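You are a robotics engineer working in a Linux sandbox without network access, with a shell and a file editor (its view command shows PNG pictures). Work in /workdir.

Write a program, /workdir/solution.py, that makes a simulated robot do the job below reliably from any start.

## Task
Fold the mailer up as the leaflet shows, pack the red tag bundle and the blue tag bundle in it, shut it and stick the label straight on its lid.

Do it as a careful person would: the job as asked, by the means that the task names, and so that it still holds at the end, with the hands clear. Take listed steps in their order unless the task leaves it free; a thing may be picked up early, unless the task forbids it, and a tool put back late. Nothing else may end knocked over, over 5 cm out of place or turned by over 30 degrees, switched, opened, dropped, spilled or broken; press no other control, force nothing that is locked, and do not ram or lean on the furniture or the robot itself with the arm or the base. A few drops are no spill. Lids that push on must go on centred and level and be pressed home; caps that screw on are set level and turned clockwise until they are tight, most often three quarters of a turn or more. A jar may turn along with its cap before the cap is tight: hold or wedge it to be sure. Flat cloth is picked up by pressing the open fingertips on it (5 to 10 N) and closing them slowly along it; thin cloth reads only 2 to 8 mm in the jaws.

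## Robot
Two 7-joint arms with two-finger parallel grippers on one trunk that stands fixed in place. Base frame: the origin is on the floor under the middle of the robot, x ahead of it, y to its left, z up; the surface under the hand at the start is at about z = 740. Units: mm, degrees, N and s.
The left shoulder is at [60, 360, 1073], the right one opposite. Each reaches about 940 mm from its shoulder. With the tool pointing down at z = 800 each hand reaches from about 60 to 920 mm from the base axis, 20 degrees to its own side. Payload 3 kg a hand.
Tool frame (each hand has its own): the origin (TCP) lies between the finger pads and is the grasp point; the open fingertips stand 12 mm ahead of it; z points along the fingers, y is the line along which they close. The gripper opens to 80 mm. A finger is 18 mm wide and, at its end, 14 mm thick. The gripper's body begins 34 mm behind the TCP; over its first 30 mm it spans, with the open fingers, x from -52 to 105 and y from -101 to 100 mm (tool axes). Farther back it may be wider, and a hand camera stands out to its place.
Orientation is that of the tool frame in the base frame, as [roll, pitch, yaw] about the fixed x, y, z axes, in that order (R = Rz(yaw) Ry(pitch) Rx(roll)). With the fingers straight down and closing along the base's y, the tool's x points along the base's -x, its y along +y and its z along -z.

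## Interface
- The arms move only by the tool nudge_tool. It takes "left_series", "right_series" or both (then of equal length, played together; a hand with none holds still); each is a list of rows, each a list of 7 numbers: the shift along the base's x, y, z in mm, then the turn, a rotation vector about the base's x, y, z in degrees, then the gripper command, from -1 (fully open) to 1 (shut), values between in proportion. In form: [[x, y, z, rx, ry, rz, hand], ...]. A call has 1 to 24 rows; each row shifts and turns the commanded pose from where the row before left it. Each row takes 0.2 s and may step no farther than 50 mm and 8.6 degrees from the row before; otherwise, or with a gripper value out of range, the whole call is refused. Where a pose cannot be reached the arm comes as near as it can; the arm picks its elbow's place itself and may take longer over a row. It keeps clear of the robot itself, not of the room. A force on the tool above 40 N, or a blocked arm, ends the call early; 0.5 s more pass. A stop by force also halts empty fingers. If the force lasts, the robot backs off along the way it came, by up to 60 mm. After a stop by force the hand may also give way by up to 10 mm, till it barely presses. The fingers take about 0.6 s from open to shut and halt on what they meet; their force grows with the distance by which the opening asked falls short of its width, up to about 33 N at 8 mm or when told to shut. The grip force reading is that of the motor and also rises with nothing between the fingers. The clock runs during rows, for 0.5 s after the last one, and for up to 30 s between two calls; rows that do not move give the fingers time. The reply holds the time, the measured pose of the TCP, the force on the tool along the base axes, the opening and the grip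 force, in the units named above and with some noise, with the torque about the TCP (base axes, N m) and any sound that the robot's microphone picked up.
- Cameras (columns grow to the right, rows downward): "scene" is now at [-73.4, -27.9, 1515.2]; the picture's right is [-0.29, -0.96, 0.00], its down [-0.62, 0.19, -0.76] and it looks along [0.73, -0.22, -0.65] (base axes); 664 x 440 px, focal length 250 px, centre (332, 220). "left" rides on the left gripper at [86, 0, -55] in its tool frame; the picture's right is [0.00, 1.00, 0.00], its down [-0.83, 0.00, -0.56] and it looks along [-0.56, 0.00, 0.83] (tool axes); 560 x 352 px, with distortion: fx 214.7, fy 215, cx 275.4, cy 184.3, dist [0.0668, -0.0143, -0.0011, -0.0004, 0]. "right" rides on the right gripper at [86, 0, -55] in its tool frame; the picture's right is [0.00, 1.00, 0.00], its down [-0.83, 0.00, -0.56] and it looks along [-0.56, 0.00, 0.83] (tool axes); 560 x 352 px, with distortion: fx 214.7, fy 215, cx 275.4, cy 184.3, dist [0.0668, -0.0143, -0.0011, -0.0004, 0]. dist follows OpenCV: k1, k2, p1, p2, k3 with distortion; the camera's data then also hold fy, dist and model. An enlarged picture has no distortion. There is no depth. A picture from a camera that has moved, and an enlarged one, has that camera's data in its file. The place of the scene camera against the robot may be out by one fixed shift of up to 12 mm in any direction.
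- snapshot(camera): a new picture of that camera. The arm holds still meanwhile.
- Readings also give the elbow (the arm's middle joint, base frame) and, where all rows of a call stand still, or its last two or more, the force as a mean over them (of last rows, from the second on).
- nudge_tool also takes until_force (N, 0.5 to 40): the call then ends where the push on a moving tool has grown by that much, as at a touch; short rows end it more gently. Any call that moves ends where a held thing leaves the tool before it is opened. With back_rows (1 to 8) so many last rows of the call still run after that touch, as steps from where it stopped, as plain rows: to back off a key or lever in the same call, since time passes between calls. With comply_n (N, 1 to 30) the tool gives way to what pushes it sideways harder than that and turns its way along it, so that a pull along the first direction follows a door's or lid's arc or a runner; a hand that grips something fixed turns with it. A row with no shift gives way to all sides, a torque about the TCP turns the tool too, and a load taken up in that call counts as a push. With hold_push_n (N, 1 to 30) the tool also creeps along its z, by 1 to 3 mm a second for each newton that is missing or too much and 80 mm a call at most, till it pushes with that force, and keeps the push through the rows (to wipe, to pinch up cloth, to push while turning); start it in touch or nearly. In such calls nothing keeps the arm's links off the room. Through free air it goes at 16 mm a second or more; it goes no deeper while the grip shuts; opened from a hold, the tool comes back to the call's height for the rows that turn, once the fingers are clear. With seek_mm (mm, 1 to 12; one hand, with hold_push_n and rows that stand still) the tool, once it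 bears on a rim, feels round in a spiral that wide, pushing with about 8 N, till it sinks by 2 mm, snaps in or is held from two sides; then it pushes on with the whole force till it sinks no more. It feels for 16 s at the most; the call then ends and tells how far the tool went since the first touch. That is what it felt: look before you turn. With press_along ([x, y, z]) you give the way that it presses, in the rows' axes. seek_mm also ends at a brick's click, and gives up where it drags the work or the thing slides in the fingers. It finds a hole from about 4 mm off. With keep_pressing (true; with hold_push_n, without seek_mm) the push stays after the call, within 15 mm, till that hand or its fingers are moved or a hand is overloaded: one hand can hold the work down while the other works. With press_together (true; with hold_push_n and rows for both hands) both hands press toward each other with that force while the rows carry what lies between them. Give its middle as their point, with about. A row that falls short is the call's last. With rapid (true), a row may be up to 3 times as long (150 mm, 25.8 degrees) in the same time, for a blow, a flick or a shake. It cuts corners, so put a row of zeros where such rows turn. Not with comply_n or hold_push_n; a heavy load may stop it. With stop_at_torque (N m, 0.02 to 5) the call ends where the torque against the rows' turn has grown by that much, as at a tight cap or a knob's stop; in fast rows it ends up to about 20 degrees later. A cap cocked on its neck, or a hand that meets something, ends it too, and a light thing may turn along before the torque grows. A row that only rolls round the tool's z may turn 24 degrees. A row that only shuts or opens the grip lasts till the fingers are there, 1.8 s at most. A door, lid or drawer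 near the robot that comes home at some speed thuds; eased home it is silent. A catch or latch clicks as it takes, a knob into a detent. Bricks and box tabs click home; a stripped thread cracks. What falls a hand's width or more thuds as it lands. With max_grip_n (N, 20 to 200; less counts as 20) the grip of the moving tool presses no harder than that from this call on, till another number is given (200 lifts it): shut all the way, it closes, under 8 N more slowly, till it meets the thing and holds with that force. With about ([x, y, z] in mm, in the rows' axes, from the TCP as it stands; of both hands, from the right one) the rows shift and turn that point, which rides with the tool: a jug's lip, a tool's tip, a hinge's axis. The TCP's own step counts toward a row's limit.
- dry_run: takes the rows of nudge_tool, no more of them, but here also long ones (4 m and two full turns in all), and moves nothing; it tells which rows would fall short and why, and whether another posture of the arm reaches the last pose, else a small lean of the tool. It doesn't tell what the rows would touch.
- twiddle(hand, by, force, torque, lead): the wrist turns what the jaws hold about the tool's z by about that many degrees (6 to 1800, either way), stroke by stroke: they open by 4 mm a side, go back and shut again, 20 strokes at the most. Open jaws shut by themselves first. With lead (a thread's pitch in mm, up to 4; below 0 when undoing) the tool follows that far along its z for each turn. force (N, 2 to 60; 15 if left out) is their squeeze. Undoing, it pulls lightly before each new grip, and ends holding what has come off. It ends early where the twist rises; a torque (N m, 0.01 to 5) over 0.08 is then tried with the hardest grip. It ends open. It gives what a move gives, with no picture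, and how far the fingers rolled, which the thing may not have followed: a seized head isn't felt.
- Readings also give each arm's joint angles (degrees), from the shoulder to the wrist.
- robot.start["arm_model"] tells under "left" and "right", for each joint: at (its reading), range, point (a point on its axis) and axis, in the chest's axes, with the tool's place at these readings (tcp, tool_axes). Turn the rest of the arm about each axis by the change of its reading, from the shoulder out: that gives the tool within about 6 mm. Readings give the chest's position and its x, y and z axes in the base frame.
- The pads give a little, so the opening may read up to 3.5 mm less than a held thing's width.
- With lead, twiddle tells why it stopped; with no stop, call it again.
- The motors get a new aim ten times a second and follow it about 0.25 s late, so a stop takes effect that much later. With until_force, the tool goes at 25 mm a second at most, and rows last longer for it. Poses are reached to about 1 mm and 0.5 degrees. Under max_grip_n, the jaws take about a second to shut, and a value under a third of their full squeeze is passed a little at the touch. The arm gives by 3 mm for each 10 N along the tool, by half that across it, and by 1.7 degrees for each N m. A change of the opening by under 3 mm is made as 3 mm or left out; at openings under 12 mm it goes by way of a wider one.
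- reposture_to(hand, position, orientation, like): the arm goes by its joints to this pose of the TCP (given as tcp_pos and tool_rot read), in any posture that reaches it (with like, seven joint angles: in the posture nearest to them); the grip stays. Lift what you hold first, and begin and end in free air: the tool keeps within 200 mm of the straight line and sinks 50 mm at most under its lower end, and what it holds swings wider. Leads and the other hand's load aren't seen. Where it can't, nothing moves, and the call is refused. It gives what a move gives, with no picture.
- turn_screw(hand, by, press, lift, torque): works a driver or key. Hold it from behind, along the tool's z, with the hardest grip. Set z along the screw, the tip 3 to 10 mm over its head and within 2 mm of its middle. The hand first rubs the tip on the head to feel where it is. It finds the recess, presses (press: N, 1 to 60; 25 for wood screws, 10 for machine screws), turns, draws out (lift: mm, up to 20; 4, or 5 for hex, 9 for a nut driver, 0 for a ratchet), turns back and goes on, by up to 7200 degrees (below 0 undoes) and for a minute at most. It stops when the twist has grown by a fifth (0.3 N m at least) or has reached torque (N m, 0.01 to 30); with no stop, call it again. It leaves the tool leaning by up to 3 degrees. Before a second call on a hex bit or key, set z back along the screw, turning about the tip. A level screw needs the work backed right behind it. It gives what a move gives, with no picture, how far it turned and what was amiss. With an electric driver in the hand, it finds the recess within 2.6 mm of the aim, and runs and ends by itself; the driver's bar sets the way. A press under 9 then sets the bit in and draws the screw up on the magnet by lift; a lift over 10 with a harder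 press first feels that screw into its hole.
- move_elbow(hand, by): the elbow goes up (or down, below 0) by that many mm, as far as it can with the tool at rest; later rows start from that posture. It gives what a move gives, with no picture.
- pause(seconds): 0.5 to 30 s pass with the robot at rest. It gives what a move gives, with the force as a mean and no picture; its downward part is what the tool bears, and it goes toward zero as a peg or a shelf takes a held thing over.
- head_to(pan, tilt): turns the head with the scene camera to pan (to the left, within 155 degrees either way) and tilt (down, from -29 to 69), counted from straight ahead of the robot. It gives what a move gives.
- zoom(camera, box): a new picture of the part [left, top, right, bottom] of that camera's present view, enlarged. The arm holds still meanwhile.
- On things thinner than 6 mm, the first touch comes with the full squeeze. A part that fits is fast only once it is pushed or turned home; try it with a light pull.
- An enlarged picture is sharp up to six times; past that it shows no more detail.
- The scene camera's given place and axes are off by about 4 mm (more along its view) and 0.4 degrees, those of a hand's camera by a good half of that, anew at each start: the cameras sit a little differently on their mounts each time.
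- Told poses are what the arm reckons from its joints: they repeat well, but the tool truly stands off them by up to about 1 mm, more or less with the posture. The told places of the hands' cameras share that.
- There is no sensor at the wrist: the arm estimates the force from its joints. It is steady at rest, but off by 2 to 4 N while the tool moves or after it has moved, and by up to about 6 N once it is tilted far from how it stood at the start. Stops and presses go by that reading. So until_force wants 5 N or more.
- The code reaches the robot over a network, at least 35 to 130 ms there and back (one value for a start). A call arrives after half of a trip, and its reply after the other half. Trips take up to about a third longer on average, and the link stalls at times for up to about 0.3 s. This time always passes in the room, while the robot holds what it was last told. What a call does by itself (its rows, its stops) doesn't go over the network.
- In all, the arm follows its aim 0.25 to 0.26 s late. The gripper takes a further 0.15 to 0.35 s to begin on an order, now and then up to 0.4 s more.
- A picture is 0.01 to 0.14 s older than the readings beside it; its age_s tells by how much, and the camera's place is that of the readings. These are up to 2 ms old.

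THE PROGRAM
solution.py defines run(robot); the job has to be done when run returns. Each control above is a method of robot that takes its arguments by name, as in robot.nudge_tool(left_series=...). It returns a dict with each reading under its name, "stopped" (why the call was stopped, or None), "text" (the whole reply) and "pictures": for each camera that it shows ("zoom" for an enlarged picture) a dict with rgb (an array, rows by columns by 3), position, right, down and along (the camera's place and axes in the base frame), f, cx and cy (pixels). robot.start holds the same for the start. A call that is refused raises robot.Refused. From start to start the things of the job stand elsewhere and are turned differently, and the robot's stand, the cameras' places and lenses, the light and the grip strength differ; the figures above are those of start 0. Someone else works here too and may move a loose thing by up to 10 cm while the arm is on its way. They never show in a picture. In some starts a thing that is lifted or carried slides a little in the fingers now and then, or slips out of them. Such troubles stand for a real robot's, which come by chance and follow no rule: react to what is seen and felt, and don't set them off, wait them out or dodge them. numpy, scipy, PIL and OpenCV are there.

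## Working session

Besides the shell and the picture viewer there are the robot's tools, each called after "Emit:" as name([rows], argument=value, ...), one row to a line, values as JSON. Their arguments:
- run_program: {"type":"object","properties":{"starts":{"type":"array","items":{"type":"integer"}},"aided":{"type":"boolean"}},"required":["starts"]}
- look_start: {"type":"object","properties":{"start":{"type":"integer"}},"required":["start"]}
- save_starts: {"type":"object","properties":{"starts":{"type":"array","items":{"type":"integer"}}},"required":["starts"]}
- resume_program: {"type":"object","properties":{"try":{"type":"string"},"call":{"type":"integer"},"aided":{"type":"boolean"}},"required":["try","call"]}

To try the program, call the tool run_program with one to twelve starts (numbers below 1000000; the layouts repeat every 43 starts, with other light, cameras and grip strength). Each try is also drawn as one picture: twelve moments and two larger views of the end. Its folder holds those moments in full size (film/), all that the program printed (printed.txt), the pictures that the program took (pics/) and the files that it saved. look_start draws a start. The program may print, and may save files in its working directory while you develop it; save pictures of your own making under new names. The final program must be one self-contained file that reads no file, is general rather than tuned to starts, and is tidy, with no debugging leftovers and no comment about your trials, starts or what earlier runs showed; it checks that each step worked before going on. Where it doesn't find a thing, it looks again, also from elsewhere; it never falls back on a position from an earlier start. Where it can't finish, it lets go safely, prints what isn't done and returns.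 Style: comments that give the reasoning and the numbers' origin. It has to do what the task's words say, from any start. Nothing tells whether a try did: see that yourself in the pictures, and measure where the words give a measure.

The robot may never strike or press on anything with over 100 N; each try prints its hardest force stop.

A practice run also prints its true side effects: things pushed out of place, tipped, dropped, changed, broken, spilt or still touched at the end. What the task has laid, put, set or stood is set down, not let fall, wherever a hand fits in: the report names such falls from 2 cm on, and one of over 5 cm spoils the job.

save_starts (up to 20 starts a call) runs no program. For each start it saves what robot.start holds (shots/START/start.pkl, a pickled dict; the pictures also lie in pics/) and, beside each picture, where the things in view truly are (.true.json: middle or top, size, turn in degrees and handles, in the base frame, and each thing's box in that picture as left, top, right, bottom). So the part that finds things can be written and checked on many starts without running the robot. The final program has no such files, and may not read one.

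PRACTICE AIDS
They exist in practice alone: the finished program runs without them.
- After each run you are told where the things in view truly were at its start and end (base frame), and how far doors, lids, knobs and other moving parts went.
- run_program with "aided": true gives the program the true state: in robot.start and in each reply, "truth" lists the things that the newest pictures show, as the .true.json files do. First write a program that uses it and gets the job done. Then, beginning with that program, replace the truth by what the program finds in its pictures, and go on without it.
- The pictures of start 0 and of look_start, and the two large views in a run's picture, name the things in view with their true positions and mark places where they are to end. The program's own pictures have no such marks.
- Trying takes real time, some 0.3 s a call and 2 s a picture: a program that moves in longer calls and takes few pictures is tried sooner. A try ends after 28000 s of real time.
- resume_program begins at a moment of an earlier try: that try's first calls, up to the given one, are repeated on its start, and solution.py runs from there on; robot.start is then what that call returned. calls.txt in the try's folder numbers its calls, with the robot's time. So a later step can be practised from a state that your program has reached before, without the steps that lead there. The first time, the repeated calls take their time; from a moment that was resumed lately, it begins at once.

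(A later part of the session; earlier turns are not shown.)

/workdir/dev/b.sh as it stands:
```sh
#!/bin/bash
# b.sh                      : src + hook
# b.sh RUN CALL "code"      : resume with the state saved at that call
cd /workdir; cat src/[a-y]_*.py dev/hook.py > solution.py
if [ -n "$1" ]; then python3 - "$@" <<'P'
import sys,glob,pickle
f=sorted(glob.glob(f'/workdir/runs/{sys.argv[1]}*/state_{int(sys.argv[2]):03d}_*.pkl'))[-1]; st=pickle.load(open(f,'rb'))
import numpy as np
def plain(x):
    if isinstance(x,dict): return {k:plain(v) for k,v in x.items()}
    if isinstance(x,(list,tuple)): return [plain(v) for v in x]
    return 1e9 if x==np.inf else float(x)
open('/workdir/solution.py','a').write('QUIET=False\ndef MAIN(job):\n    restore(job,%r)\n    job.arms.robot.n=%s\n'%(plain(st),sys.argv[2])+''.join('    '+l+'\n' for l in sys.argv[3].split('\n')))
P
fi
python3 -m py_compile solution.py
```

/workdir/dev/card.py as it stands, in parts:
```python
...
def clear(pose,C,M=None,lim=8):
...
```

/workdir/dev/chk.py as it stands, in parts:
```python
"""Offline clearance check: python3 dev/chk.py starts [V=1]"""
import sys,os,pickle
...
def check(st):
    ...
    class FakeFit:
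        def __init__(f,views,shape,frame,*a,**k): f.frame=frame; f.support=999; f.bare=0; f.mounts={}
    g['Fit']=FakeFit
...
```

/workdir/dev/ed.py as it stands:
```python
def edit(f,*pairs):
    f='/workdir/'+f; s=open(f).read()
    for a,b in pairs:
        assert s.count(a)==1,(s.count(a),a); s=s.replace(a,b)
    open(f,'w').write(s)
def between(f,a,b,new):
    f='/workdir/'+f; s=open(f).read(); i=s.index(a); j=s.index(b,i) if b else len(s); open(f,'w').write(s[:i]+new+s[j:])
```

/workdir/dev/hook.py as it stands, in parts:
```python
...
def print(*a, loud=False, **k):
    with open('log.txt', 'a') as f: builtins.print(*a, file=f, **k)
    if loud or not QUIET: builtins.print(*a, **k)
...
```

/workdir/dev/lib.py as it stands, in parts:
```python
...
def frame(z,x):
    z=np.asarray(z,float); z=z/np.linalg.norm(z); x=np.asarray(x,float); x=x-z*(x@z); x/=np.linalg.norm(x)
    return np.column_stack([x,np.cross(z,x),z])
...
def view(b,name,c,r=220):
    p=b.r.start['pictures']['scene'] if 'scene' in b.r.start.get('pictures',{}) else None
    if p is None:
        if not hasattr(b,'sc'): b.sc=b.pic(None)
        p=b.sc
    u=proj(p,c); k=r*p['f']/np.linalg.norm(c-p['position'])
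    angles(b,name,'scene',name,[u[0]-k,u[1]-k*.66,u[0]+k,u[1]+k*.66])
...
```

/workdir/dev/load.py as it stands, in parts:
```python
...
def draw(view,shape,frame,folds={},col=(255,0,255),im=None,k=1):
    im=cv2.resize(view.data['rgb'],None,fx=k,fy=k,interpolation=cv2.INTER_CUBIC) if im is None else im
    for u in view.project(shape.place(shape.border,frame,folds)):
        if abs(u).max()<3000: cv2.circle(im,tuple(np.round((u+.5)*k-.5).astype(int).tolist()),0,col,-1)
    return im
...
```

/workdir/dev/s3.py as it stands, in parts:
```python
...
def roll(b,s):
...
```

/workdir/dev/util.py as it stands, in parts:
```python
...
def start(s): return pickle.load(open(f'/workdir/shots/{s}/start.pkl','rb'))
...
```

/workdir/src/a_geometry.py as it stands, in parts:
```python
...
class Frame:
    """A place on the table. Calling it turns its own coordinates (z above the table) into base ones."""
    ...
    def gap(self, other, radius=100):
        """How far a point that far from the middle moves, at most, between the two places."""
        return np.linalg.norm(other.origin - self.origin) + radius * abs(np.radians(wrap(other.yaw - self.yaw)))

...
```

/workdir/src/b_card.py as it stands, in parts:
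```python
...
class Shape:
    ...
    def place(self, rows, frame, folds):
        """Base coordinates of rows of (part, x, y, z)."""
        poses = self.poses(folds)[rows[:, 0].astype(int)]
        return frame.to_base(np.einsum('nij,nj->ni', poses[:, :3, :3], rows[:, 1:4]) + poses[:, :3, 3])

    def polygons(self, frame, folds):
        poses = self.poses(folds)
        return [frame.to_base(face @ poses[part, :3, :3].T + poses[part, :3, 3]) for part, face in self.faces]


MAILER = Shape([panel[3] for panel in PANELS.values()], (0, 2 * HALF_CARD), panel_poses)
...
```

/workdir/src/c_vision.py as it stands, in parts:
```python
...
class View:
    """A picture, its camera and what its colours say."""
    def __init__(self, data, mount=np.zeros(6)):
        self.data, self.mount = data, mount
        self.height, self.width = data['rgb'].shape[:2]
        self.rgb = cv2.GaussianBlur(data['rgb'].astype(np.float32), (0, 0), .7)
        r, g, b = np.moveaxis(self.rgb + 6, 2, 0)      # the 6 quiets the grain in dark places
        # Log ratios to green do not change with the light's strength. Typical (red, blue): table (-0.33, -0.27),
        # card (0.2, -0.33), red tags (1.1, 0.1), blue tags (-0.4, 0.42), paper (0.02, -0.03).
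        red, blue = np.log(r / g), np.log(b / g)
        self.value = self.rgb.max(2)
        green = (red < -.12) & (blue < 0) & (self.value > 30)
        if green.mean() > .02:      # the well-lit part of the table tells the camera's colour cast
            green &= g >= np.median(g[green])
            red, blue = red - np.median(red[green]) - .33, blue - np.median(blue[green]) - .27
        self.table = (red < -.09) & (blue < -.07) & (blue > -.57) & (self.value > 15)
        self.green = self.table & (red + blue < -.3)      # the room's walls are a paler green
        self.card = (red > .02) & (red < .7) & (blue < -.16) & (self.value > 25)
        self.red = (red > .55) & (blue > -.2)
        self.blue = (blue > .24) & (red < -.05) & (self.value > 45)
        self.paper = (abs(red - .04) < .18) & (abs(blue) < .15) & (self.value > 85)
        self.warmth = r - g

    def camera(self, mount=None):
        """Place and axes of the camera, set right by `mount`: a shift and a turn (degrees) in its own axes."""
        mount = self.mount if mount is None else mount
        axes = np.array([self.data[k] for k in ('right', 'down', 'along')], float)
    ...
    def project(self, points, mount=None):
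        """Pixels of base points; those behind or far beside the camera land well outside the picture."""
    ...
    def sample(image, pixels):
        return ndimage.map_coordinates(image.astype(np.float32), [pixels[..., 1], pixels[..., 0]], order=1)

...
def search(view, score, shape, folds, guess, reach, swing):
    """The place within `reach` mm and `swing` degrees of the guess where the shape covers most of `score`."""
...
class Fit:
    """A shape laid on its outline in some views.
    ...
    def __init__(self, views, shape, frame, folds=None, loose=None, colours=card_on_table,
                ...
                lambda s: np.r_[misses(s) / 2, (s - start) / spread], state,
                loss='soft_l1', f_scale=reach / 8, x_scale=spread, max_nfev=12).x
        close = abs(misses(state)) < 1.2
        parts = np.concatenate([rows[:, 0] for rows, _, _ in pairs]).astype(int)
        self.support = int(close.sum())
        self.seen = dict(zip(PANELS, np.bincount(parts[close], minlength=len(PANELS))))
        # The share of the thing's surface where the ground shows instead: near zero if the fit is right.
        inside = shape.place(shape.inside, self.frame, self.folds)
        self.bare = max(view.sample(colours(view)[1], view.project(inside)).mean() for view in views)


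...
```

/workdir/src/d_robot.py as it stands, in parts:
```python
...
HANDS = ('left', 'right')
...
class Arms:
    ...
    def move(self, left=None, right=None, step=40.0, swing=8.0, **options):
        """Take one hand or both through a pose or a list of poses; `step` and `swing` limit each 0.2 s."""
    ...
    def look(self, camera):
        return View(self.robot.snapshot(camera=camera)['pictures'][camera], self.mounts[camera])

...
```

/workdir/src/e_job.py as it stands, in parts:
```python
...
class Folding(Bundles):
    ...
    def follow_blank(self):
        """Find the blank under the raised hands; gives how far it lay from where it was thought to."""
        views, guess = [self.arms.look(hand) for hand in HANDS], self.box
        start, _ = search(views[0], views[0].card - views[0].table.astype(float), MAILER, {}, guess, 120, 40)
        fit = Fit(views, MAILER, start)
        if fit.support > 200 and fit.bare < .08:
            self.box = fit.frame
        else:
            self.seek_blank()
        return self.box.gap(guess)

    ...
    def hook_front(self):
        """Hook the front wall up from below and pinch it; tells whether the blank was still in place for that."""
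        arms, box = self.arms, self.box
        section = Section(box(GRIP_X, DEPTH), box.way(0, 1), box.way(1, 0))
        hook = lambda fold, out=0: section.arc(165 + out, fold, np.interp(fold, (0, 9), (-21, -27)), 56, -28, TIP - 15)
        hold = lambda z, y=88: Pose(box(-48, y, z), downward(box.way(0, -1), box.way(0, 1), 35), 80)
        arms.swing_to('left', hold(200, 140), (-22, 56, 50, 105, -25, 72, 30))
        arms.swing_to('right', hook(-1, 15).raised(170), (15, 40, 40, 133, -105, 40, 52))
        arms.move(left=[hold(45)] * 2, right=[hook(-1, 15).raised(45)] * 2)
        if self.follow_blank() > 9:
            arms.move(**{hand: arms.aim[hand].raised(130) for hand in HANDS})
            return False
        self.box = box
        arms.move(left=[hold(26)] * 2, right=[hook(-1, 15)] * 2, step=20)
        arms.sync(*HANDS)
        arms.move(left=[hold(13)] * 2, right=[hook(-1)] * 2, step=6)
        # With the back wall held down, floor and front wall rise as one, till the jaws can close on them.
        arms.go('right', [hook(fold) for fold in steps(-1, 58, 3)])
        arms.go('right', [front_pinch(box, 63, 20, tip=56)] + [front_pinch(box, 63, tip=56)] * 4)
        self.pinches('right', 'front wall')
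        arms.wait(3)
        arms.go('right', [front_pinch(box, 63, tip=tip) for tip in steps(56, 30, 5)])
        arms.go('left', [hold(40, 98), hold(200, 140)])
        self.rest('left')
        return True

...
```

Emit:
run_program(starts=[6,34,26,27], aided=true)

```text
start 6: the program ran to its end; ended at 297 s after 190 calls; force stops 0; side effects: none; picture: runs/126_start6/film.png
truly, at the start (base frame, mm): mailer middle [514.0, -87.0, 741.0], turned 114.0 degrees; red tag bundle middle [412.0, 217.0, 748.0], turned 177.0 degrees; mailer inside top [510.0, -89.0, 743.0], turned 114.0 degrees; blue tag bundle middle [592.0, 102.0, 748.0], turned 129.0 degrees; label middle [405.0, -515.0, 815.0], turned -73.0 degrees; label feeder middle [444.0, -503.0, 777.0], turned -73.0 degrees; mailer left inner wall middle [588.0, -251.0, 741.0], turned to 0.0 degrees (shut 90.0, open 0.0); mailer left wall top middle [575.0, -223.0, 741.0], turned to 0.0 degrees (shut 90.0, open 0.0); mailer left back ear middle [485.0, -219.0, 741.0], turned to 0.0 degrees (shut 90.0, open 0.0); mailer left outer wall middle [562.0, -194.0, 741.0], turned to -0.0 degrees (shut 90.0, open 0.0); mailer right front ear middle [544.0, 45.0, 741.0], turned to -0.0 degrees (shut 90.0, open 0.0); mailer left lid wing middle [405.0, -243.0, 741.0], turned to 0.0 degrees (shut 90.0, open 0.0); mailer right inner wall middle [440.0, 77.0, 741.0], turned to 0.0 degrees (shut 90.0, open 0.0); mailer right wall top middle [453.0, 49.0, 741.0], turned to 0.0 degrees (shut 90.0, open 0.0); mailer right outer wall middle [466.0, 20.0, 741.0], turned to -0.0 degrees (shut 90.0, open 0.0); mailer left front ear middle [633.0, -153.0, 741.0], turned to -0.0 degrees (shut 90.0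, open 0.0)
truly, at the end (base frame, mm): mailer middle [363.0, 100.0, 742.0], turned -93.0 degrees; red tag bundle middle [656.0, 420.0, 748.0], turned 180.0 degrees; mailer inside top [367.0, 99.0, 743.0], turned -93.0 degrees; blue tag bundle middle [655.0, 340.0, 748.0], turned -180.0 degrees; label middle [405.0, -515.0, 815.0], turned -73.0 degrees; hole punch middle [480.0, 570.0, 770.0], turned -90.0 degrees; stop pin middle [570.0, 570.0, 788.0], turned -90.0 degrees; hole punch middle [435.0, 570.0, 770.0], turned -90.0 degrees; hole punch middle [525.0, 570.0, 770.0], turned -90.0 degrees; label feeder middle [444.0, -503.0, 777.0], turned -73.0 degrees; stop pin middle [615.0, 570.0, 788.0], turned -90.0 degrees; stripper plate middle [490.0, 475.0, 756.0], turned 0.0 degrees; head plate middle [490.0, 397.0, 758.0], turned 0.0 degrees
truly, parts that move: mailer left inner wall turns from 90 (shut) to 0 (open) degrees: 0 at the start, 0 to 0 on the way, 0 at the end; mailer left wall top turns from 90 (shut) to 0 (open) degrees: 0 at the start, 0 to 0.1 on the way, 0.1 at the end; mailer left back ear turns from 90 (shut) to 0 (open) degrees: 0 at the start, 0 to 0.1 on the way, 0.1 at the end; mailer left outer wall turns from 90 (shut) to 0 (open) degrees: -0 at the start, -0 to -0 on the way, 0 at the end; mailer right front ear turns from 90 (shut) to 0 (open) degrees: -0 at the start, -0 to 0.1 on the way, 0.1 at the end; mailer left lid wing turns from 90 (shut) to 0 (open) degrees: 0 at the start, 0 to 0.1 on the way, 0.1 at the end; mailer right inner wall turns from 90 (shut) to 0 (open) degrees: 0 at the start, 0 to 0 on the way, 0 at the end; mailer right wall top turns from 90 (shut) to 0 (open) degrees: 0 at the start, 0 to 0.1 on the way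, 0.1 at the end
TROUBLE 187 the blank does not stay at the table's edge [('get_hold', 1022)]
left [-380.1   75.9  460.2] [0.6 0.8 1.7] 79.8 [-14. -24.  -1. 125.  -0.  80. -15.]
right [458.9 122.3 459.1] [2.4 2.  0.4] 56.1 [ -3. -27.   2. 127.   1.  80.  -2.]

start 34: the program ran to its end; ended at 135 s after 82 calls; force stops 1, the hardest at 40 N; side effects: order box right front ear is still touched; picture: runs/126_start34/film.png
truly, at the start (base frame, mm): mailer middle [488.0, -69.0, 741.0], turned -65.0 degrees; red tag bundle middle [451.0, 339.0, 748.0], turned 71.0 degrees; mailer inside top [492.0, -68.0, 743.0], turned -65.0 degrees; blue tag bundle middle [739.0, 232.0, 748.0], turned 16.0 degrees; label middle [650.0, -268.0, 815.0], turned -83.0 degrees; label feeder middle [690.0, -263.0, 777.0], turned -83.0 degrees; mailer left lid wing middle [597.0, 88.0, 741.0], turned to 0.0 degrees (shut 90.0, open 0.0); mailer right inner wall middle [564.0, -233.0, 741.0], turned to 0.0 degrees (shut 90.0, open 0.0); mailer left back ear middle [517.0, 63.0, 741.0], turned to 0.0 degrees (shut 90.0, open 0.0); mailer right wall top middle [550.0, -205.0, 741.0], turned to 0.0 degrees (shut 90.0, open 0.0); mailer left inner wall middle [413.0, 94.0, 741.0], turned to 0.0 degrees (shut 90.0, open 0.0); mailer right outer wall middle [537.0, -176.0, 741.0], turned to -0.0 degrees (shut 90.0, open 0.0); mailer left wall top middle [426.0, 66.0, 741.0], turned to 0.0 degrees (shut 90.0, open 0.0); mailer right back ear middle [607.0, -134.0, 741.0], turned to 0.0 degrees (shut 90.0, open 0.0); mailer left outer wall middle [439.0, 37.0, 741.0], turned to -0.0 degrees (shut 90.0, open 0.0); head plate middle [540.0, 497.0, 758.0], turned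 0.0 degrees
truly, at the end (base frame, mm): mailer middle [381.0, 67.0, 747.0], turned -66.0 degrees; red tag bundle middle [708.0, 340.0, 748.0], turned 180.0 degrees; mailer inside top [384.0, 68.0, 749.0], turned -66.0 degrees; blue tag bundle middle [709.0, 420.0, 748.0], turned 0.0 degrees; label middle [650.0, -268.0, 815.0], turned -83.0 degrees; mailer right front ear middle [351.0, -66.0, 743.0], turned to 0.8 degrees (shut 90.0, open 0.0); mailer right outer wall middle [428.0, -40.0, 753.0], turned to -0.4 degrees (shut 90.0, open 0.0); mailer right wall top middle [441.0, -69.0, 755.0], turned to 0.2 degrees (shut 90.0, open 0.0); mailer right inner wall middle [454.0, -98.0, 757.0], turned to 0.2 degrees (shut 90.0, open 0.0); mailer front wall middle [307.0, 33.0, 737.0], turned to -3.0 degrees (shut 90.0, open 0.0); mailer right back ear middle [498.0, 1.0, 761.0], turned to 0.0 degrees (shut 90.0, open 0.0); mailer back wall middle [456.0, 100.0, 755.0], turned to -1.6 degrees (shut 90.0, open 0.0); mailer left front ear middle [264.0, 133.0, 731.0], turned to -0.1 degrees (shut 90.0, open 0.0); mailer right lid wing middle [570.0, 44.0, 766.0], turned to 0.0 degrees (shut 90.0, open 0.0); mailer left outer wall middle [334.0, 173.0, 741.0], turned to 0.7 degrees (shut 90.0, open 0.0); mailer lid middle [529.0, 133.0, 761.0], turned to -0.3 degrees (shut 90.0, open 0.0)
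truly, parts that move: mailer left lid wing turns from 90 (shut) to 0 (open) degrees: 0 at the start, 0 to 0 on the way, 0 at the end; mailer right inner wall turns from 90 (shut) to 0 (open) degrees: 0 at the start, 0 to 0.2 on the way, 0.2 at the end; mailer left back ear turns from 90 (shut) to 0 (open) degrees: 0 at the start, 0 to 0 on the way, 0 at the end; mailer right wall top turns from 90 (shut) to 0 (open) degrees: 0 at the start, 0 to 0.2 on the way, 0.2 at the end; mailer left inner wall turns from 90 (shut) to 0 (open) degrees: 0 at the start, 0 to 0 on the way, 0 at the end; mailer right outer wall turns from 90 (shut) to 0 (open) degrees: -0 at the start, -0.4 to -0 on the way, -0.4 at the end; mailer left wall top turns from 90 (shut) to 0 (open) degrees: 0 at the start, 0 to 0.1 on the way, 0.1 at the end; mailer right back ear turns from 90 (shut) to 0 (open) degrees: 0 at the start, 0 to 0 on the way, 0 at the end
TROUBLE 79 the right arm stopped: stopped (right hand): the force on the tool passed its limit at 40 N (the readings are from after the stop); the commanded pose is now the measured one [('get_hold', 1019), ('hook_front', 999), ('follow_blank', 976), ('seek_blank', 703), ('seek', 693), ('overview', 676), ('rest', 671), ('swing_to', 605)]
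left [-373.4   78.1  460.2] [-2.2  0.4 -1.3] 80.0 [-14. -25.  -1. 125.  -0.  80. -14.]
right [168.7 -33.9  29.1] [-1.8  0.8  3.2] 55.8 [-14.  48.  62. 138. -84.  73.  29.]

start 26: the program ran to its end; ended at 323 s after 209 calls; force stops 1, the hardest at 40 N; side effects: none; picture: runs/126_start26/film.png
truly, at the start (base frame, mm): mailer middle [698.0, -137.0, 741.0], turned 88.0 degrees; red tag bundle middle [575.0, 274.0, 748.0], turned -75.0 degrees; mailer inside top [694.0, -136.0, 743.0], turned 88.0 degrees; blue tag bundle middle [555.0, 92.0, 748.0], turned -35.0 degrees; label middle [488.0, -504.0, 815.0], turned -115.0 degrees; mailer left inner wall middle [691.0, -317.0, 741.0], turned to 0.0 degrees (shut 90.0, open 0.0); label feeder middle [525.0, -521.0, 777.0], turned -115.0 degrees; mailer left back ear middle [613.0, -242.0, 741.0], turned to 0.0 degrees (shut 90.0, open 0.0); mailer left wall top middle [692.0, -285.0, 741.0], turned to 0.0 degrees (shut 90.0, open 0.0); mailer right inner wall middle [705.0, 43.0, 741.0], turned to 0.0 degrees (shut 90.0, open 0.0); mailer left outer wall middle [693.0, -253.0, 741.0], turned to -0.0 degrees (shut 90.0, open 0.0); mailer left lid wing middle [530.0, -228.0, 741.0], turned to 0.0 degrees (shut 90.0, open 0.0); mailer right back ear middle [621.0, -25.0, 741.0], turned to 0.0 degrees (shut 90.0, open 0.0); mailer right wall top middle [704.0, 12.0, 741.0], turned to 0.0 degrees (shut 90.0, open 0.0); mailer right lid wing middle [538.0, -32.0, 741.0], turned to 0.0 degrees (shut 90.0, open 0.0); mailer right outer wall middle [703.0, -20.0, 741.0], turned to -0.0 degrees (shut 90.0, open 0.0)
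truly, at the end (base frame, mm): mailer middle [463.0, 95.0, 742.0], turned -93.0 degrees; red tag bundle middle [445.0, 491.0, 748.0], turned -90.0 degrees; mailer inside top [467.0, 95.0, 743.0], turned -93.0 degrees; blue tag bundle middle [444.0, 376.0, 748.0], turned -91.0 degrees; label middle [488.0, -504.0, 815.0], turned -115.0 degrees; hole punch middle [535.0, 570.0, 770.0], turned -90.0 degrees; hole punch middle [580.0, 570.0, 770.0], turned -90.0 degrees
truly, parts that move: mailer left inner wall turns from 90 (shut) to 0 (open) degrees: 0 at the start, 0 to 0 on the way, 0 at the end; mailer left back ear turns from 90 (shut) to 0 (open) degrees: 0 at the start, 0 to 0.1 on the way, 0 at the end; mailer left wall top turns from 90 (shut) to 0 (open) degrees: 0 at the start, 0 to 0.1 on the way, 0.1 at the end; mailer right inner wall turns from 90 (shut) to 0 (open) degrees: 0 at the start, 0 to 0 on the way, -0 at the end; mailer left outer wall turns from 90 (shut) to 0 (open) degrees: -0 at the start, -0 to -0 on the way, 0 at the end; mailer left lid wing turns from 90 (shut) to 0 (open) degrees: 0 at the start, 0 to 0.1 on the way, 0 at the end; mailer right back ear turns from 90 (shut) to 0 (open) degrees: 0 at the start, 0 to 0.1 on the way, 0 at the end; mailer right wall top turns from 90 (shut) to 0 (open) degrees: 0 at the start, 0 to 0.1 on the way, 0.1 at the end
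   !132 ['stopped in row 4 (left hand): the force on the tool passed its limit at 40 N (the readings are from after the stop); the']
TROUBLE 206 the blank does not stay at the table's edge [('get_hold', 1022)]
left [-380.6  -25.1  459.9] [-1.9  1.2  1.8] 79.8 [-13. -24.  -2. 125.  -1.  80. -14.]
right [458.5  23.7 460.2] [ 0.4 -0.3 -0.1] 56.1 [ -4. -27.   2. 127.   1.  80.  -2.]

start 27: the program ran to its end; ended at 154 s after 113 calls; force stops 4, the hardest at 40 N; side effects: order box front is still touched; order box right front ear is still touched; picture: runs/126_start27/film.png
truly, at the start (base frame, mm): mailer middle [488.0, -134.0, 741.0], turned 76.0 degrees; red tag bundle middle [499.0, 140.0, 748.0], turned 61.0 degrees; mailer inside top [484.0, -133.0, 743.0], turned 76.0 degrees; blue tag bundle middle [663.0, 161.0, 748.0], turned -44.0 degrees; label middle [439.0, -499.0, 815.0], turned -62.0 degrees; mailer left outer wall middle [459.0, -248.0, 741.0], turned to -0.0 degrees (shut 90.0, open 0.0); mailer left wall top middle [451.0, -279.0, 741.0], turned to 0.0 degrees (shut 90.0, open 0.0); mailer left inner wall middle [443.0, -309.0, 741.0], turned to 0.0 degrees (shut 90.0, open 0.0); mailer left front ear middle [539.0, -260.0, 741.0], turned to -0.0 degrees (shut 90.0, open 0.0); mailer left back ear middle [382.0, -219.0, 741.0], turned to 0.0 degrees (shut 90.0, open 0.0); mailer front wall middle [567.0, -155.0, 741.0], turned to 0.0 degrees (shut 90.0, open 0.0); label feeder middle [475.0, -480.0, 777.0], turned -62.0 degrees; mailer back wall middle [408.0, -114.0, 741.0], turned to -0.0 degrees (shut 90.0, open 0.0); mailer left lid wing middle [304.0, -188.0, 741.0], turned to 0.0 degrees (shut 90.0,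 open 0.0); mailer right inner wall middle [533.0, 40.0, 741.0], turned to 0.0 degrees (shut 90.0, open 0.0); mailer right wall top middle [525.0, 10.0, 741.0], turned to 0.0 degrees (shut 90.0, open 0.0)
truly, at the end (base frame, mm): mailer middle [353.0, 97.0, 762.0], turned -75.0 degrees; red tag bundle middle [648.0, 339.0, 748.0], turned -179.0 degrees; mailer inside top [356.0, 99.0, 764.0], turned -75.0 degrees; blue tag bundle middle [649.0, 419.0, 748.0], turned 0.0 degrees; label middle [439.0, -499.0, 815.0], turned -62.0 degrees; mailer right front ear middle [306.0, -29.0, 748.0], turned to 0.3 degrees (shut 90.0, open 0.0); mailer right outer wall middle [383.0, -15.0, 772.0], turned to -1.6 degrees (shut 90.0, open 0.0); mailer right wall top middle [392.0, -46.0, 774.0], turned to 0.5 degrees (shut 90.0, open 0.0); mailer front wall middle [278.0, 75.0, 737.0], turned to -4.2 degrees (shut 90.0, open 0.0); mailer right inner wall middle [400.0, -76.0, 776.0], turned to 0.4 degrees (shut 90.0, open 0.0); mailer right back ear middle [456.0, 15.0, 793.0], turned to 0.1 degrees (shut 90.0, open 0.0); mailer back wall middle [430.0, 120.0, 783.0], turned to -1.4 degrees (shut 90.0, open 0.0); mailer left front ear middle [251.0, 180.0, 728.0], turned to 0.0 degrees (shut 90.0, open 0.0); mailer left outer wall middle [323.0, 210.0, 751.0], turned to 1.0 degrees (shut 90.0, open 0.0); mailer right lid wing middle [530.0, 48.0, 812.0], turned to 0.1 degrees (shut 90.0, open 0.0); mailer lid middle [505.0, 142.0, 803.0], turned to -0.0 degrees (shut 90.0, open 0.0)
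truly, parts that move: mailer left outer wall turns from 90 (shut) to 0 (open) degrees: -0 at the start, -0 to 1 on the way, 1 at the end; mailer left wall top turns from 90 (shut) to 0 (open) degrees: 0 at the start, 0 to 0.1 on the way, 0.1 at the end; mailer left inner wall turns from 90 (shut) to 0 (open) degrees: 0 at the start, 0 to 0 on the way, 0 at the end; mailer left front ear turns from 90 (shut) to 0 (open) degrees: -0 at the start, -0 to -0 on the way, 0 at the end; mailer left back ear turns from 90 (shut) to 0 (open) degrees: 0 at the start, 0 to 0.4 on the way, 0 at the end; mailer front wall turns from 90 (shut) to 0 (open) degrees: 0 at the start, -4.2 to 0.1 on the way, -4.2 at the end; mailer back wall turns from 90 (shut) to 0 (open) degrees: -0 at the start, -1.4 to -0 on the way, -1.4 at the end; mailer left lid wing turns from 90 (shut) to 0 (open) degrees: 0 at the start, 0 to 0.3 on the way, 0 at the end
   !65 ['stopped in row 5 (left hand): the force on the tool passed its limit at 40 N (the readings are from after the stop); the']
   !66 ['stopped in row 3 (left hand): the force on the tool passed its limit at 40 N (the readings are from after the stop); the']
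   !77 ['stopped in row 2 (left hand): the force on the tool passed its limit at 40 N (the readings are from after the stop); the']
TROUBLE 110 the right arm stopped: stopped (right hand): the force on the tool passed its limit at 40 N (the readings are from after the stop); the commanded pose is now the measured one [('get_hold', 1019), ('hook_front', 999), ('follow_blank', 976), ('seek_blank', 703), ('seek', 693), ('overview', 676), ('rest', 671), ('swing_to', 605)]
left [-369.9   97.3  460. ] [ 0.3 -1.2 -0.5] 79.9 [-14. -24.  -1. 125.  -0.  80. -15.]
right [119.2 -58.3  24.4] [0.3 0.8 2.9] 55.5 [-12.  60.  69. 139. -94.  78.  36.]
```

```bash
cd /workdir; for s in 34 27; do cut -c1-110 runs/126_start$s/log.txt | head -40; done; sed -n 12,40p runs/126_start26/log.txt | cut -c1-110; ls runs/126_start34/pics | tail -12
```

```text
9 survey edge 339 leaf 834 m:-2.8,-10.2,0.9 l:-8.2,-14.8,0.4 r:-15.3,9.7,-0.1 b:-20.8,-0.8,0.4
  15 take_bundle b 4.7,-1.6,0.1 w37.4
  25 take_bundle r -2.7,-0.9,-0.4 w37.4
29 park_bundles
  35 follow_blank (498.3, -67.4) turned -65.9 d0 -2.8,-10.0,0.9
  45 follow_blank (435.9, 69.5) turned -68.2 d23 -3.6,-15.7,0.2
  48 follow_blank (418.9, 70.7) turned -67.8 d18 3.8,-0.3,-0.2
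  51 follow_blank (419.3, 70.5) turned -67.8 d0 3.5,-0.6,-0.2
  61 follow_blank (410.9, 103.3) turned -90.0 d12 8.3,-13.9,0.0
61 bring_to_edge
72 calibrate 0.1,1.2,-0.6 [ 0.1  4.6  0.4 -0.   0.2  0.1] [ 2.4 -0.5  2.5  0.1 -0.   0. ] [0. 0. 0. 0. 0. 0.]
TROUBLE 79 the right arm stopped: stopped (right hand): the force on the tool passed its limit at 40 N (the re
left [-373.4   78.1  460.2] [-2.2  0.4 -1.3] 80.0 [-14. -25.  -1. 125.  -0.  80. -14.]
right [168.7 -33.9  29.1] [-1.8  0.8  3.2] 55.8 [-14.  48.  62. 138. -84.  73.  29.]
FW=-3
FW=-3
FW=-3
9 survey edge 285 leaf 675 m:0.6,-2.0,0.3 l:-2.4,2.7,0.5 r:0.6,-4.2,-0.1 b:-5.0,-2.3,-0.7
  15 take_bundle b 1.1,-0.9,-0.4 w37.4
  25 take_bundle r 1.4,-2.7,0.2 w37.4
29 park_bundles
  32 follow_blank (488.7, -136.3) turned 75.8 d4 2.0,1.2,0.2
  39 follow_blank (467.7, 21.7) turned 76.0 d12 1.1,1.0,-0.0
  42 follow_blank (467.7, 23.2) turned 76.0 d1 -0.4,0.6,-0.0
  49 follow_blank (440.7, -0.9) turned 27.7 d18 0.8,2.9,-0.7
  52 follow_blank (441.4, 0.2) turned 27.5 d2 -0.4,2.3,-0.5
  59 follow_blank (408.3, 2.5) turned -5.5 d42 -0.5,2.5,-0.5
  62 follow_blank (409.2, 2.2) turned -5.3 d1 -1.4,2.7,-0.7
   !65 ['stopped in row 5 (left hand): the force on the tool passed its limit at 40 N (the readings are from a
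   !66 ['stopped in row 3 (left hand): the force on the tool passed its limit at 40 N (the readings are from a
  71 follow_blank (379.9, 8.4) turned -42.2 d41 -2.3,2.7,0.2
  74 follow_blank (379.6, 9.9) turned -42.4 d2 -1.1,1.9,0.4
   !77 ['stopped in row 2 (left hand): the force on the tool passed its limit at 40 N (the readings are from a
  82 follow_blank (370.7, 46.0) turned -90.5 d18 -1.0,-0.7,-0.5
  85 follow_blank (370.4, 45.7) turned -90.5 d0 -1.3,-0.4,-0.5
  92 follow_blank (368.2, 100.3) turned -90.9 d3 -1.7,-0.2,-0.1
92 bring_to_edge
103 calibrate -0.4,0.7,-0.1 [ 2.3 -1.2  1.1 -0.1  0.3  0. ] [ 0.3  0.9  2.5  0.  -0.2  0. ] [0. 0. 0. 0. 0. 0.
TROUBLE 110 the right arm stopped: stopped (right hand): the force on the tool passed its limit at 40 N (the r
left [-369.9   97.3  460. ] [ 0.3 -1.2 -0.5] 79.9 [-14. -24.  -1. 125.  -0.  80. -15.]
right [119.2 -58.3  24.4] [0.3 0.8 2.9] 55.5 [-12.  60.  69. 139. -94.  78.  36.]
FW=-4
FW=-4
FW=-4
  73 follow_blank (484.1, 10.4) turned -37.5 d35 1.6,-0.6,0.5
  76 follow_blank (484.4, 9.8) turned -37.2 d1 0.9,-0.3,0.2
  83 follow_blank (475.2, 34.3) turned -85.2 d20 2.3,0.6,0.2
  86 follow_blank (475.1, 34.2) turned -85.1 d0 2.3,0.7,0.1
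  93 follow_blank (466.6, 103.1) turned -96.3 d3 2.1,0.6,0.3
93 bring_to_edge
104 calibrate -1.4,-1.1,0.3 [ 1.   3.2 -6.1 -0.   0.1  0.1] [-2.3 -1.9 -1.9  0.1 -0.1 -0.1] [0. 0. 0. 0. 0. 0.
  112 follow_blank (476.6, 95.2) turned -96.3 d10 -4.7,-10.2,0.3
113 hook_front
  119 follow_blank (468.1, 99.6) turned -96.3 d10 -1.2,-1.3,0.3
  126 follow_blank (458.3, 96.6) turned -84.9 d9 -1.6,-1.2,-0.1
  129 follow_blank (458.4, 96.9) turned -84.9 d0 -1.3,-1.3,-0.1
   !132 ['stopped in row 4 (left hand): the force on the tool passed its limit at 40 N (the readings are from 
  137 follow_blank (464.2, 93.3) turned -93.2 d12 -1.6,-1.3,0.2
137 bring_to_edge
148 calibrate -1.1,-1.3,0.2 [ 1.1  3.  -5.9 -0.   0.1  0.1] [-2.1 -1.8 -2.   0.1 -0.1 -0. ] [0. 0. 0. 0. 0. 0.
  156 follow_blank (472.8, 89.0) turned -93.3 d10 -5.4,-10.2,0.3
157 hook_front
160 bring_to_edge
171 calibrate -0.9,-1.0,0.2 [ 1.1  2.9 -6.2 -0.   0.1  0. ] [-1.7 -1.6 -2.3  0.1 -0.1 -0.1] [0. 0. 0. 0. 0. 0.
  179 follow_blank (472.8, 89.1) turned -93.3 d10 -5.4,-10.1,0.3
180 hook_front
183 bring_to_edge
194 calibrate -1.0,-1.0,0.2 [ 1.1  2.8 -6.1 -0.   0.1  0.1] [-1.7 -1.7 -2.4  0.1 -0.1 -0.1] [0. 0. 0. 0. 0. 0.
  202 follow_blank (472.7, 89.2) turned -93.3 d10 -5.3,-10.0,0.3
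203 hook_front
TROUBLE 206 the blank does not stay at the table's edge [('get_hold', 1022)]
left [-380.6  -25.1  459.9] [-1.9  1.2  1.8] 79.8 [-13. -24.  -2. 125.  -1.  80. -14.]
right [458.5  23.7 460.2] [ 0.4 -0.3 -0.1] 56.1 [ -4. -27.   2. 127.   1.  80.  -2.]
089_right.json
089_right.png
095_left.json
095_left.png
096_right.json
096_right.png
100_scene.json
100_scene.png
101_left.json
101_left.png
102_right.json
102_right.png
```

```bash
cd /workdir; cat dev/load.py; cat >> dev/load.py <<'E'
def pic(run,n,cam=None):
    import glob,json
    from PIL import Image
    f=sorted(glob.glob(f'/workdir/runs/{run}*/pics/{n:03d}_{cam or "*"}.png'))[0]; d=json.load(open(f[:-3]+'json')); d['rgb']=np.array(Image.open(f).convert('RGB'))
    for k in('position','right','down','along'): d[k]=np.array(d[k],float)
    return d
def overlay(view,shape,frame,folds):
    im=view.data['rgb'].copy()
    for poly in shape.polygons(frame,folds):
        rim=np.concatenate([np.linspace(a,b,4,endpoint=False) for a,b in zip(poly,np.roll(poly,-1,0))]); cv2.polylines(im,[np.round(np.clip(view.project(rim),-2e3,2e3)).astype(np.int32)],True,(255,0,255),1)
    return im
def sheet(ims,cols):
    from PIL import Image
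    h=max(i.shape[0] for i in ims); w=max(i.shape[1] for i in ims); W=Image.new('RGB',(w*cols,h*((len(ims)+cols-1)//cols)))
    for k,i in enumerate(ims): W.paste(Image.fromarray(i),(w*(k%cols),h*(k//cols)))
    W.save('/workdir/t.png')
E
ls runs/126_start34/pics | grep png | tr '\n' ' '; head -c 400 runs/126_start34/pics/095_left.json
```

```text
import sys,time; sys.path.insert(0,'/workdir/dev')
from util import *
import glob
for _f in sorted(glob.glob('/workdir/src/[a-y]_*.py')): exec(compile(open(_f).read(),_f,'exec'))
np.set_printoptions(precision=2,suppress=True,linewidth=170)
def draw(view,shape,frame,folds={},col=(255,0,255),im=None,k=1):
    im=cv2.resize(view.data['rgb'],None,fx=k,fy=k,interpolation=cv2.INTER_CUBIC) if im is None else im
    for u in view.project(shape.place(shape.border,frame,folds)):
        if abs(u).max()<3000: cv2.circle(im,tuple(np.round((u+.5)*k-.5).astype(int).tolist()),0,col,-1)
    return im
def sheet(ims,cols,name='/workdir/t.png'):
    h=max(i.shape[0] for i in ims); w=max(i.shape[1] for i in ims); W=np.zeros((h*((len(ims)+cols-1)//cols),w*cols,3),np.uint8)
    for k,i in enumerate(ims): W[h*(k//cols):h*(k//cols)+i.shape[0],w*(k%cols):w*(k%cols)+i.shape[1]]=i
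    Image.fromarray(W).save(name)
000_left.png 000_right.png 000_scene.png 004_scene.png 005_zoom.png 009_left.png 013_left.png 015_left.png 025_left.png 028_left.png 039_left.png 040_right.png 044_zoom.png 052_left.png 053_right.png 057_zoom.png 060_left.png 061_right.png 063_left.png 064_right.png 072_left.png 073_right.png 077_zoom.png 081_left.png 083_left.png 087_right.png 089_right.png 095_left.png 096_right.png 100_scene.png 101_left.png 102_right.png {"position": [442.8, 144.2, 877.3], "right": [-0.0105, 1.0, 0.0006], "down": [0.9999, 0.0106, -0.012], "along": [-0.012, 0.0003, -0.9999], "f": 214.7, "cx": 275.4, "cy": 184.3, "fy": 215.0, "dist": [0.0668, -0.0143, -0.0011, -0.0004, 0], "model": "radial", "age_s": 0.015}
```

```bash
cd /workdir; python3 - <<'E'
s=open('dev/load.py').read(); i=s.index('def overlay'); open('dev/load.py','w').write(s[:i])
E
cat > /tmp/a.py <<'E'
exec(open('/workdir/dev/load.py').read())
ims=[]
for ns,fr in(((39,40),Frame(488,-69,-65)),((52,53),Frame(420,66,-68)),((72,73),Frame(397,95,-90)),((95,96),Frame(397,95,-90))):
    vs=[View(pic('126_start34',n)) for n in ns]
    st,sc=search(vs[0], vs[0].card - vs[0].table.astype(float), MAILER, {}, fr, 120, 40)
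    for name,s0 in(('search',st),('guess',fr)):
        f=Fit(vs,MAILER,s0); ins=MAILER.place(MAILER.inside,f.frame,{})
        print(ns,name,s0,'->',f.frame,f.support,[round(float(v.sample(v.table,v.project(ins)).mean()),3) for v in vs])
    for v in vs:
        im=draw(v,MAILER,f.frame); im[v.table]=im[v.table]//2+np.array([0,100,0],np.uint8); ims.append(im)
sheet(ims,4)
E
python3 /tmp/a.py; python3 -c "
from PIL import Image; i=Image.open('/workdir/t.png'); i.resize((i.width*3//4,i.height*3//4)).save('/workdir/t.png')"
```

```text
(39, 40) search (488.0, -60.7) turned -65.0 -> (487.6, -65.2) turned -64.9 319 [0.151, 0.034]
(39, 40) guess (488.0, -69.0) turned -65.0 -> (487.5, -65.1) turned -64.9 316 [0.151, 0.035]
(52, 53) search (417.8, 75.4) turned -68.0 -> (419.6, 71.4) turned -67.7 266 [0.119, 0.023]
(52, 53) guess (420.0, 66.0) turned -68.0 -> (419.6, 71.4) turned -67.7 251 [0.119, 0.024]
(72, 73) search (395.9, 103.3) turned -90.0 -> (396.5, 99.0) turned -89.3 197 [0.025, 0.009]
(72, 73) guess (397.0, 95.0) turned -90.0 -> (397.4, 98.0) turned -89.1 176 [0.026, 0.007]
(95, 96) search (394.6, 96.1) turned -89.0 -> (392.3, 96.8) turned -89.4 89 [0.006, 0.012]
(95, 96) guess (397.0, 95.0) turned -90.0 -> (392.3, 96.8) turned -89.4 89 [0.006, 0.012]
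```

View /workdir/t.png

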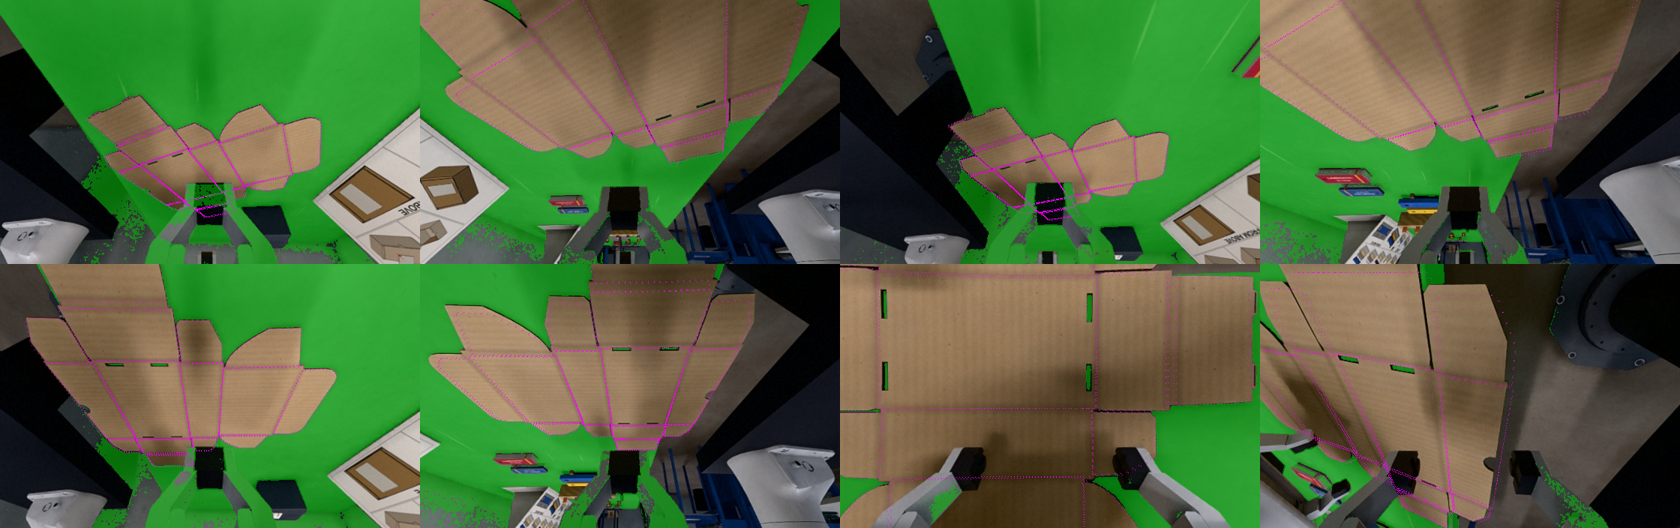

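```bash
cd /workdir; cat > /tmp/e.py <<'E'
exec(open('/workdir/dev/ed.py').read())
edit('src/c_vision.py',
("        self.bare = max(view.sample(colours(view)[1], view.project(inside)).mean() for view in views)",
 "        self.bare = max(view.sample(colours(view)[1] & view.clear, view.project(inside)).mean() for view in views)"),
("        self.warmth = r - g\n","""        self.warmth = r - g
        # In a hand's picture the fingers, which mirror the table's green, reach up to row 241.
        self.clear = np.ones_like(self.table)
        self.clear[238:] = data.get('dist') is None
"""))
edit('src/e_job.py',("        if self.follow_blank() > 9:\n","        check = Fit([arms.look(hand) for hand in HANDS], MAILER, box)\n        if check.support < 25 or check.bare > .05 or check.frame.gap(box) > 12:\n"),
("        self.box = box\n        arms.move(left=[hold(26)]","        arms.move(left=[hold(26)]"),("fit.support > 200 and fit.bare < .08","fit.support > 140 and fit.bare < .04"))
edit('dev/chk.py',("f.frame=frame; f.support=999","f.frame=frame; f.support=999"))
E
python3 /tmp/e.py; python3 - <<'E'
exec(open('/workdir/dev/load.py').read())
print(start(9)['pictures']['scene'].keys(), start(9)['pictures']['scene'].get('dist'))
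for ns,fr in(((39,40),Frame(488,-69,-65)),((52,53),Frame(420,66,-68)),((72,73),Frame(397,95,-90)),((95,96),Frame(397,95,-90)),((95,96),Frame(417,95,-90)),((95,96),Frame(397,135,-90))):
    f=Fit([View(pic('126_start34',n)) for n in ns],MAILER,fr); print(f.frame,f.support,f.bare)
E
dev/b.sh
```

```text
dict_keys(['position', 'right', 'down', 'along', 'f', 'cx', 'cy', 'age_s', 'rgb']) None
(487.5, -65.1) turned -64.9 316 0.034571633
(419.6, 71.4) turned -67.7 251 0.023539025
(397.4, 98.0) turned -89.1 176 0.008462503
(392.3, 96.8) turned -89.4 89 0.0034391119
(403.6, 96.7) turned -88.7 80 0.015609707
(394.2, 123.7) turned -89.2 26 0.022277229
```

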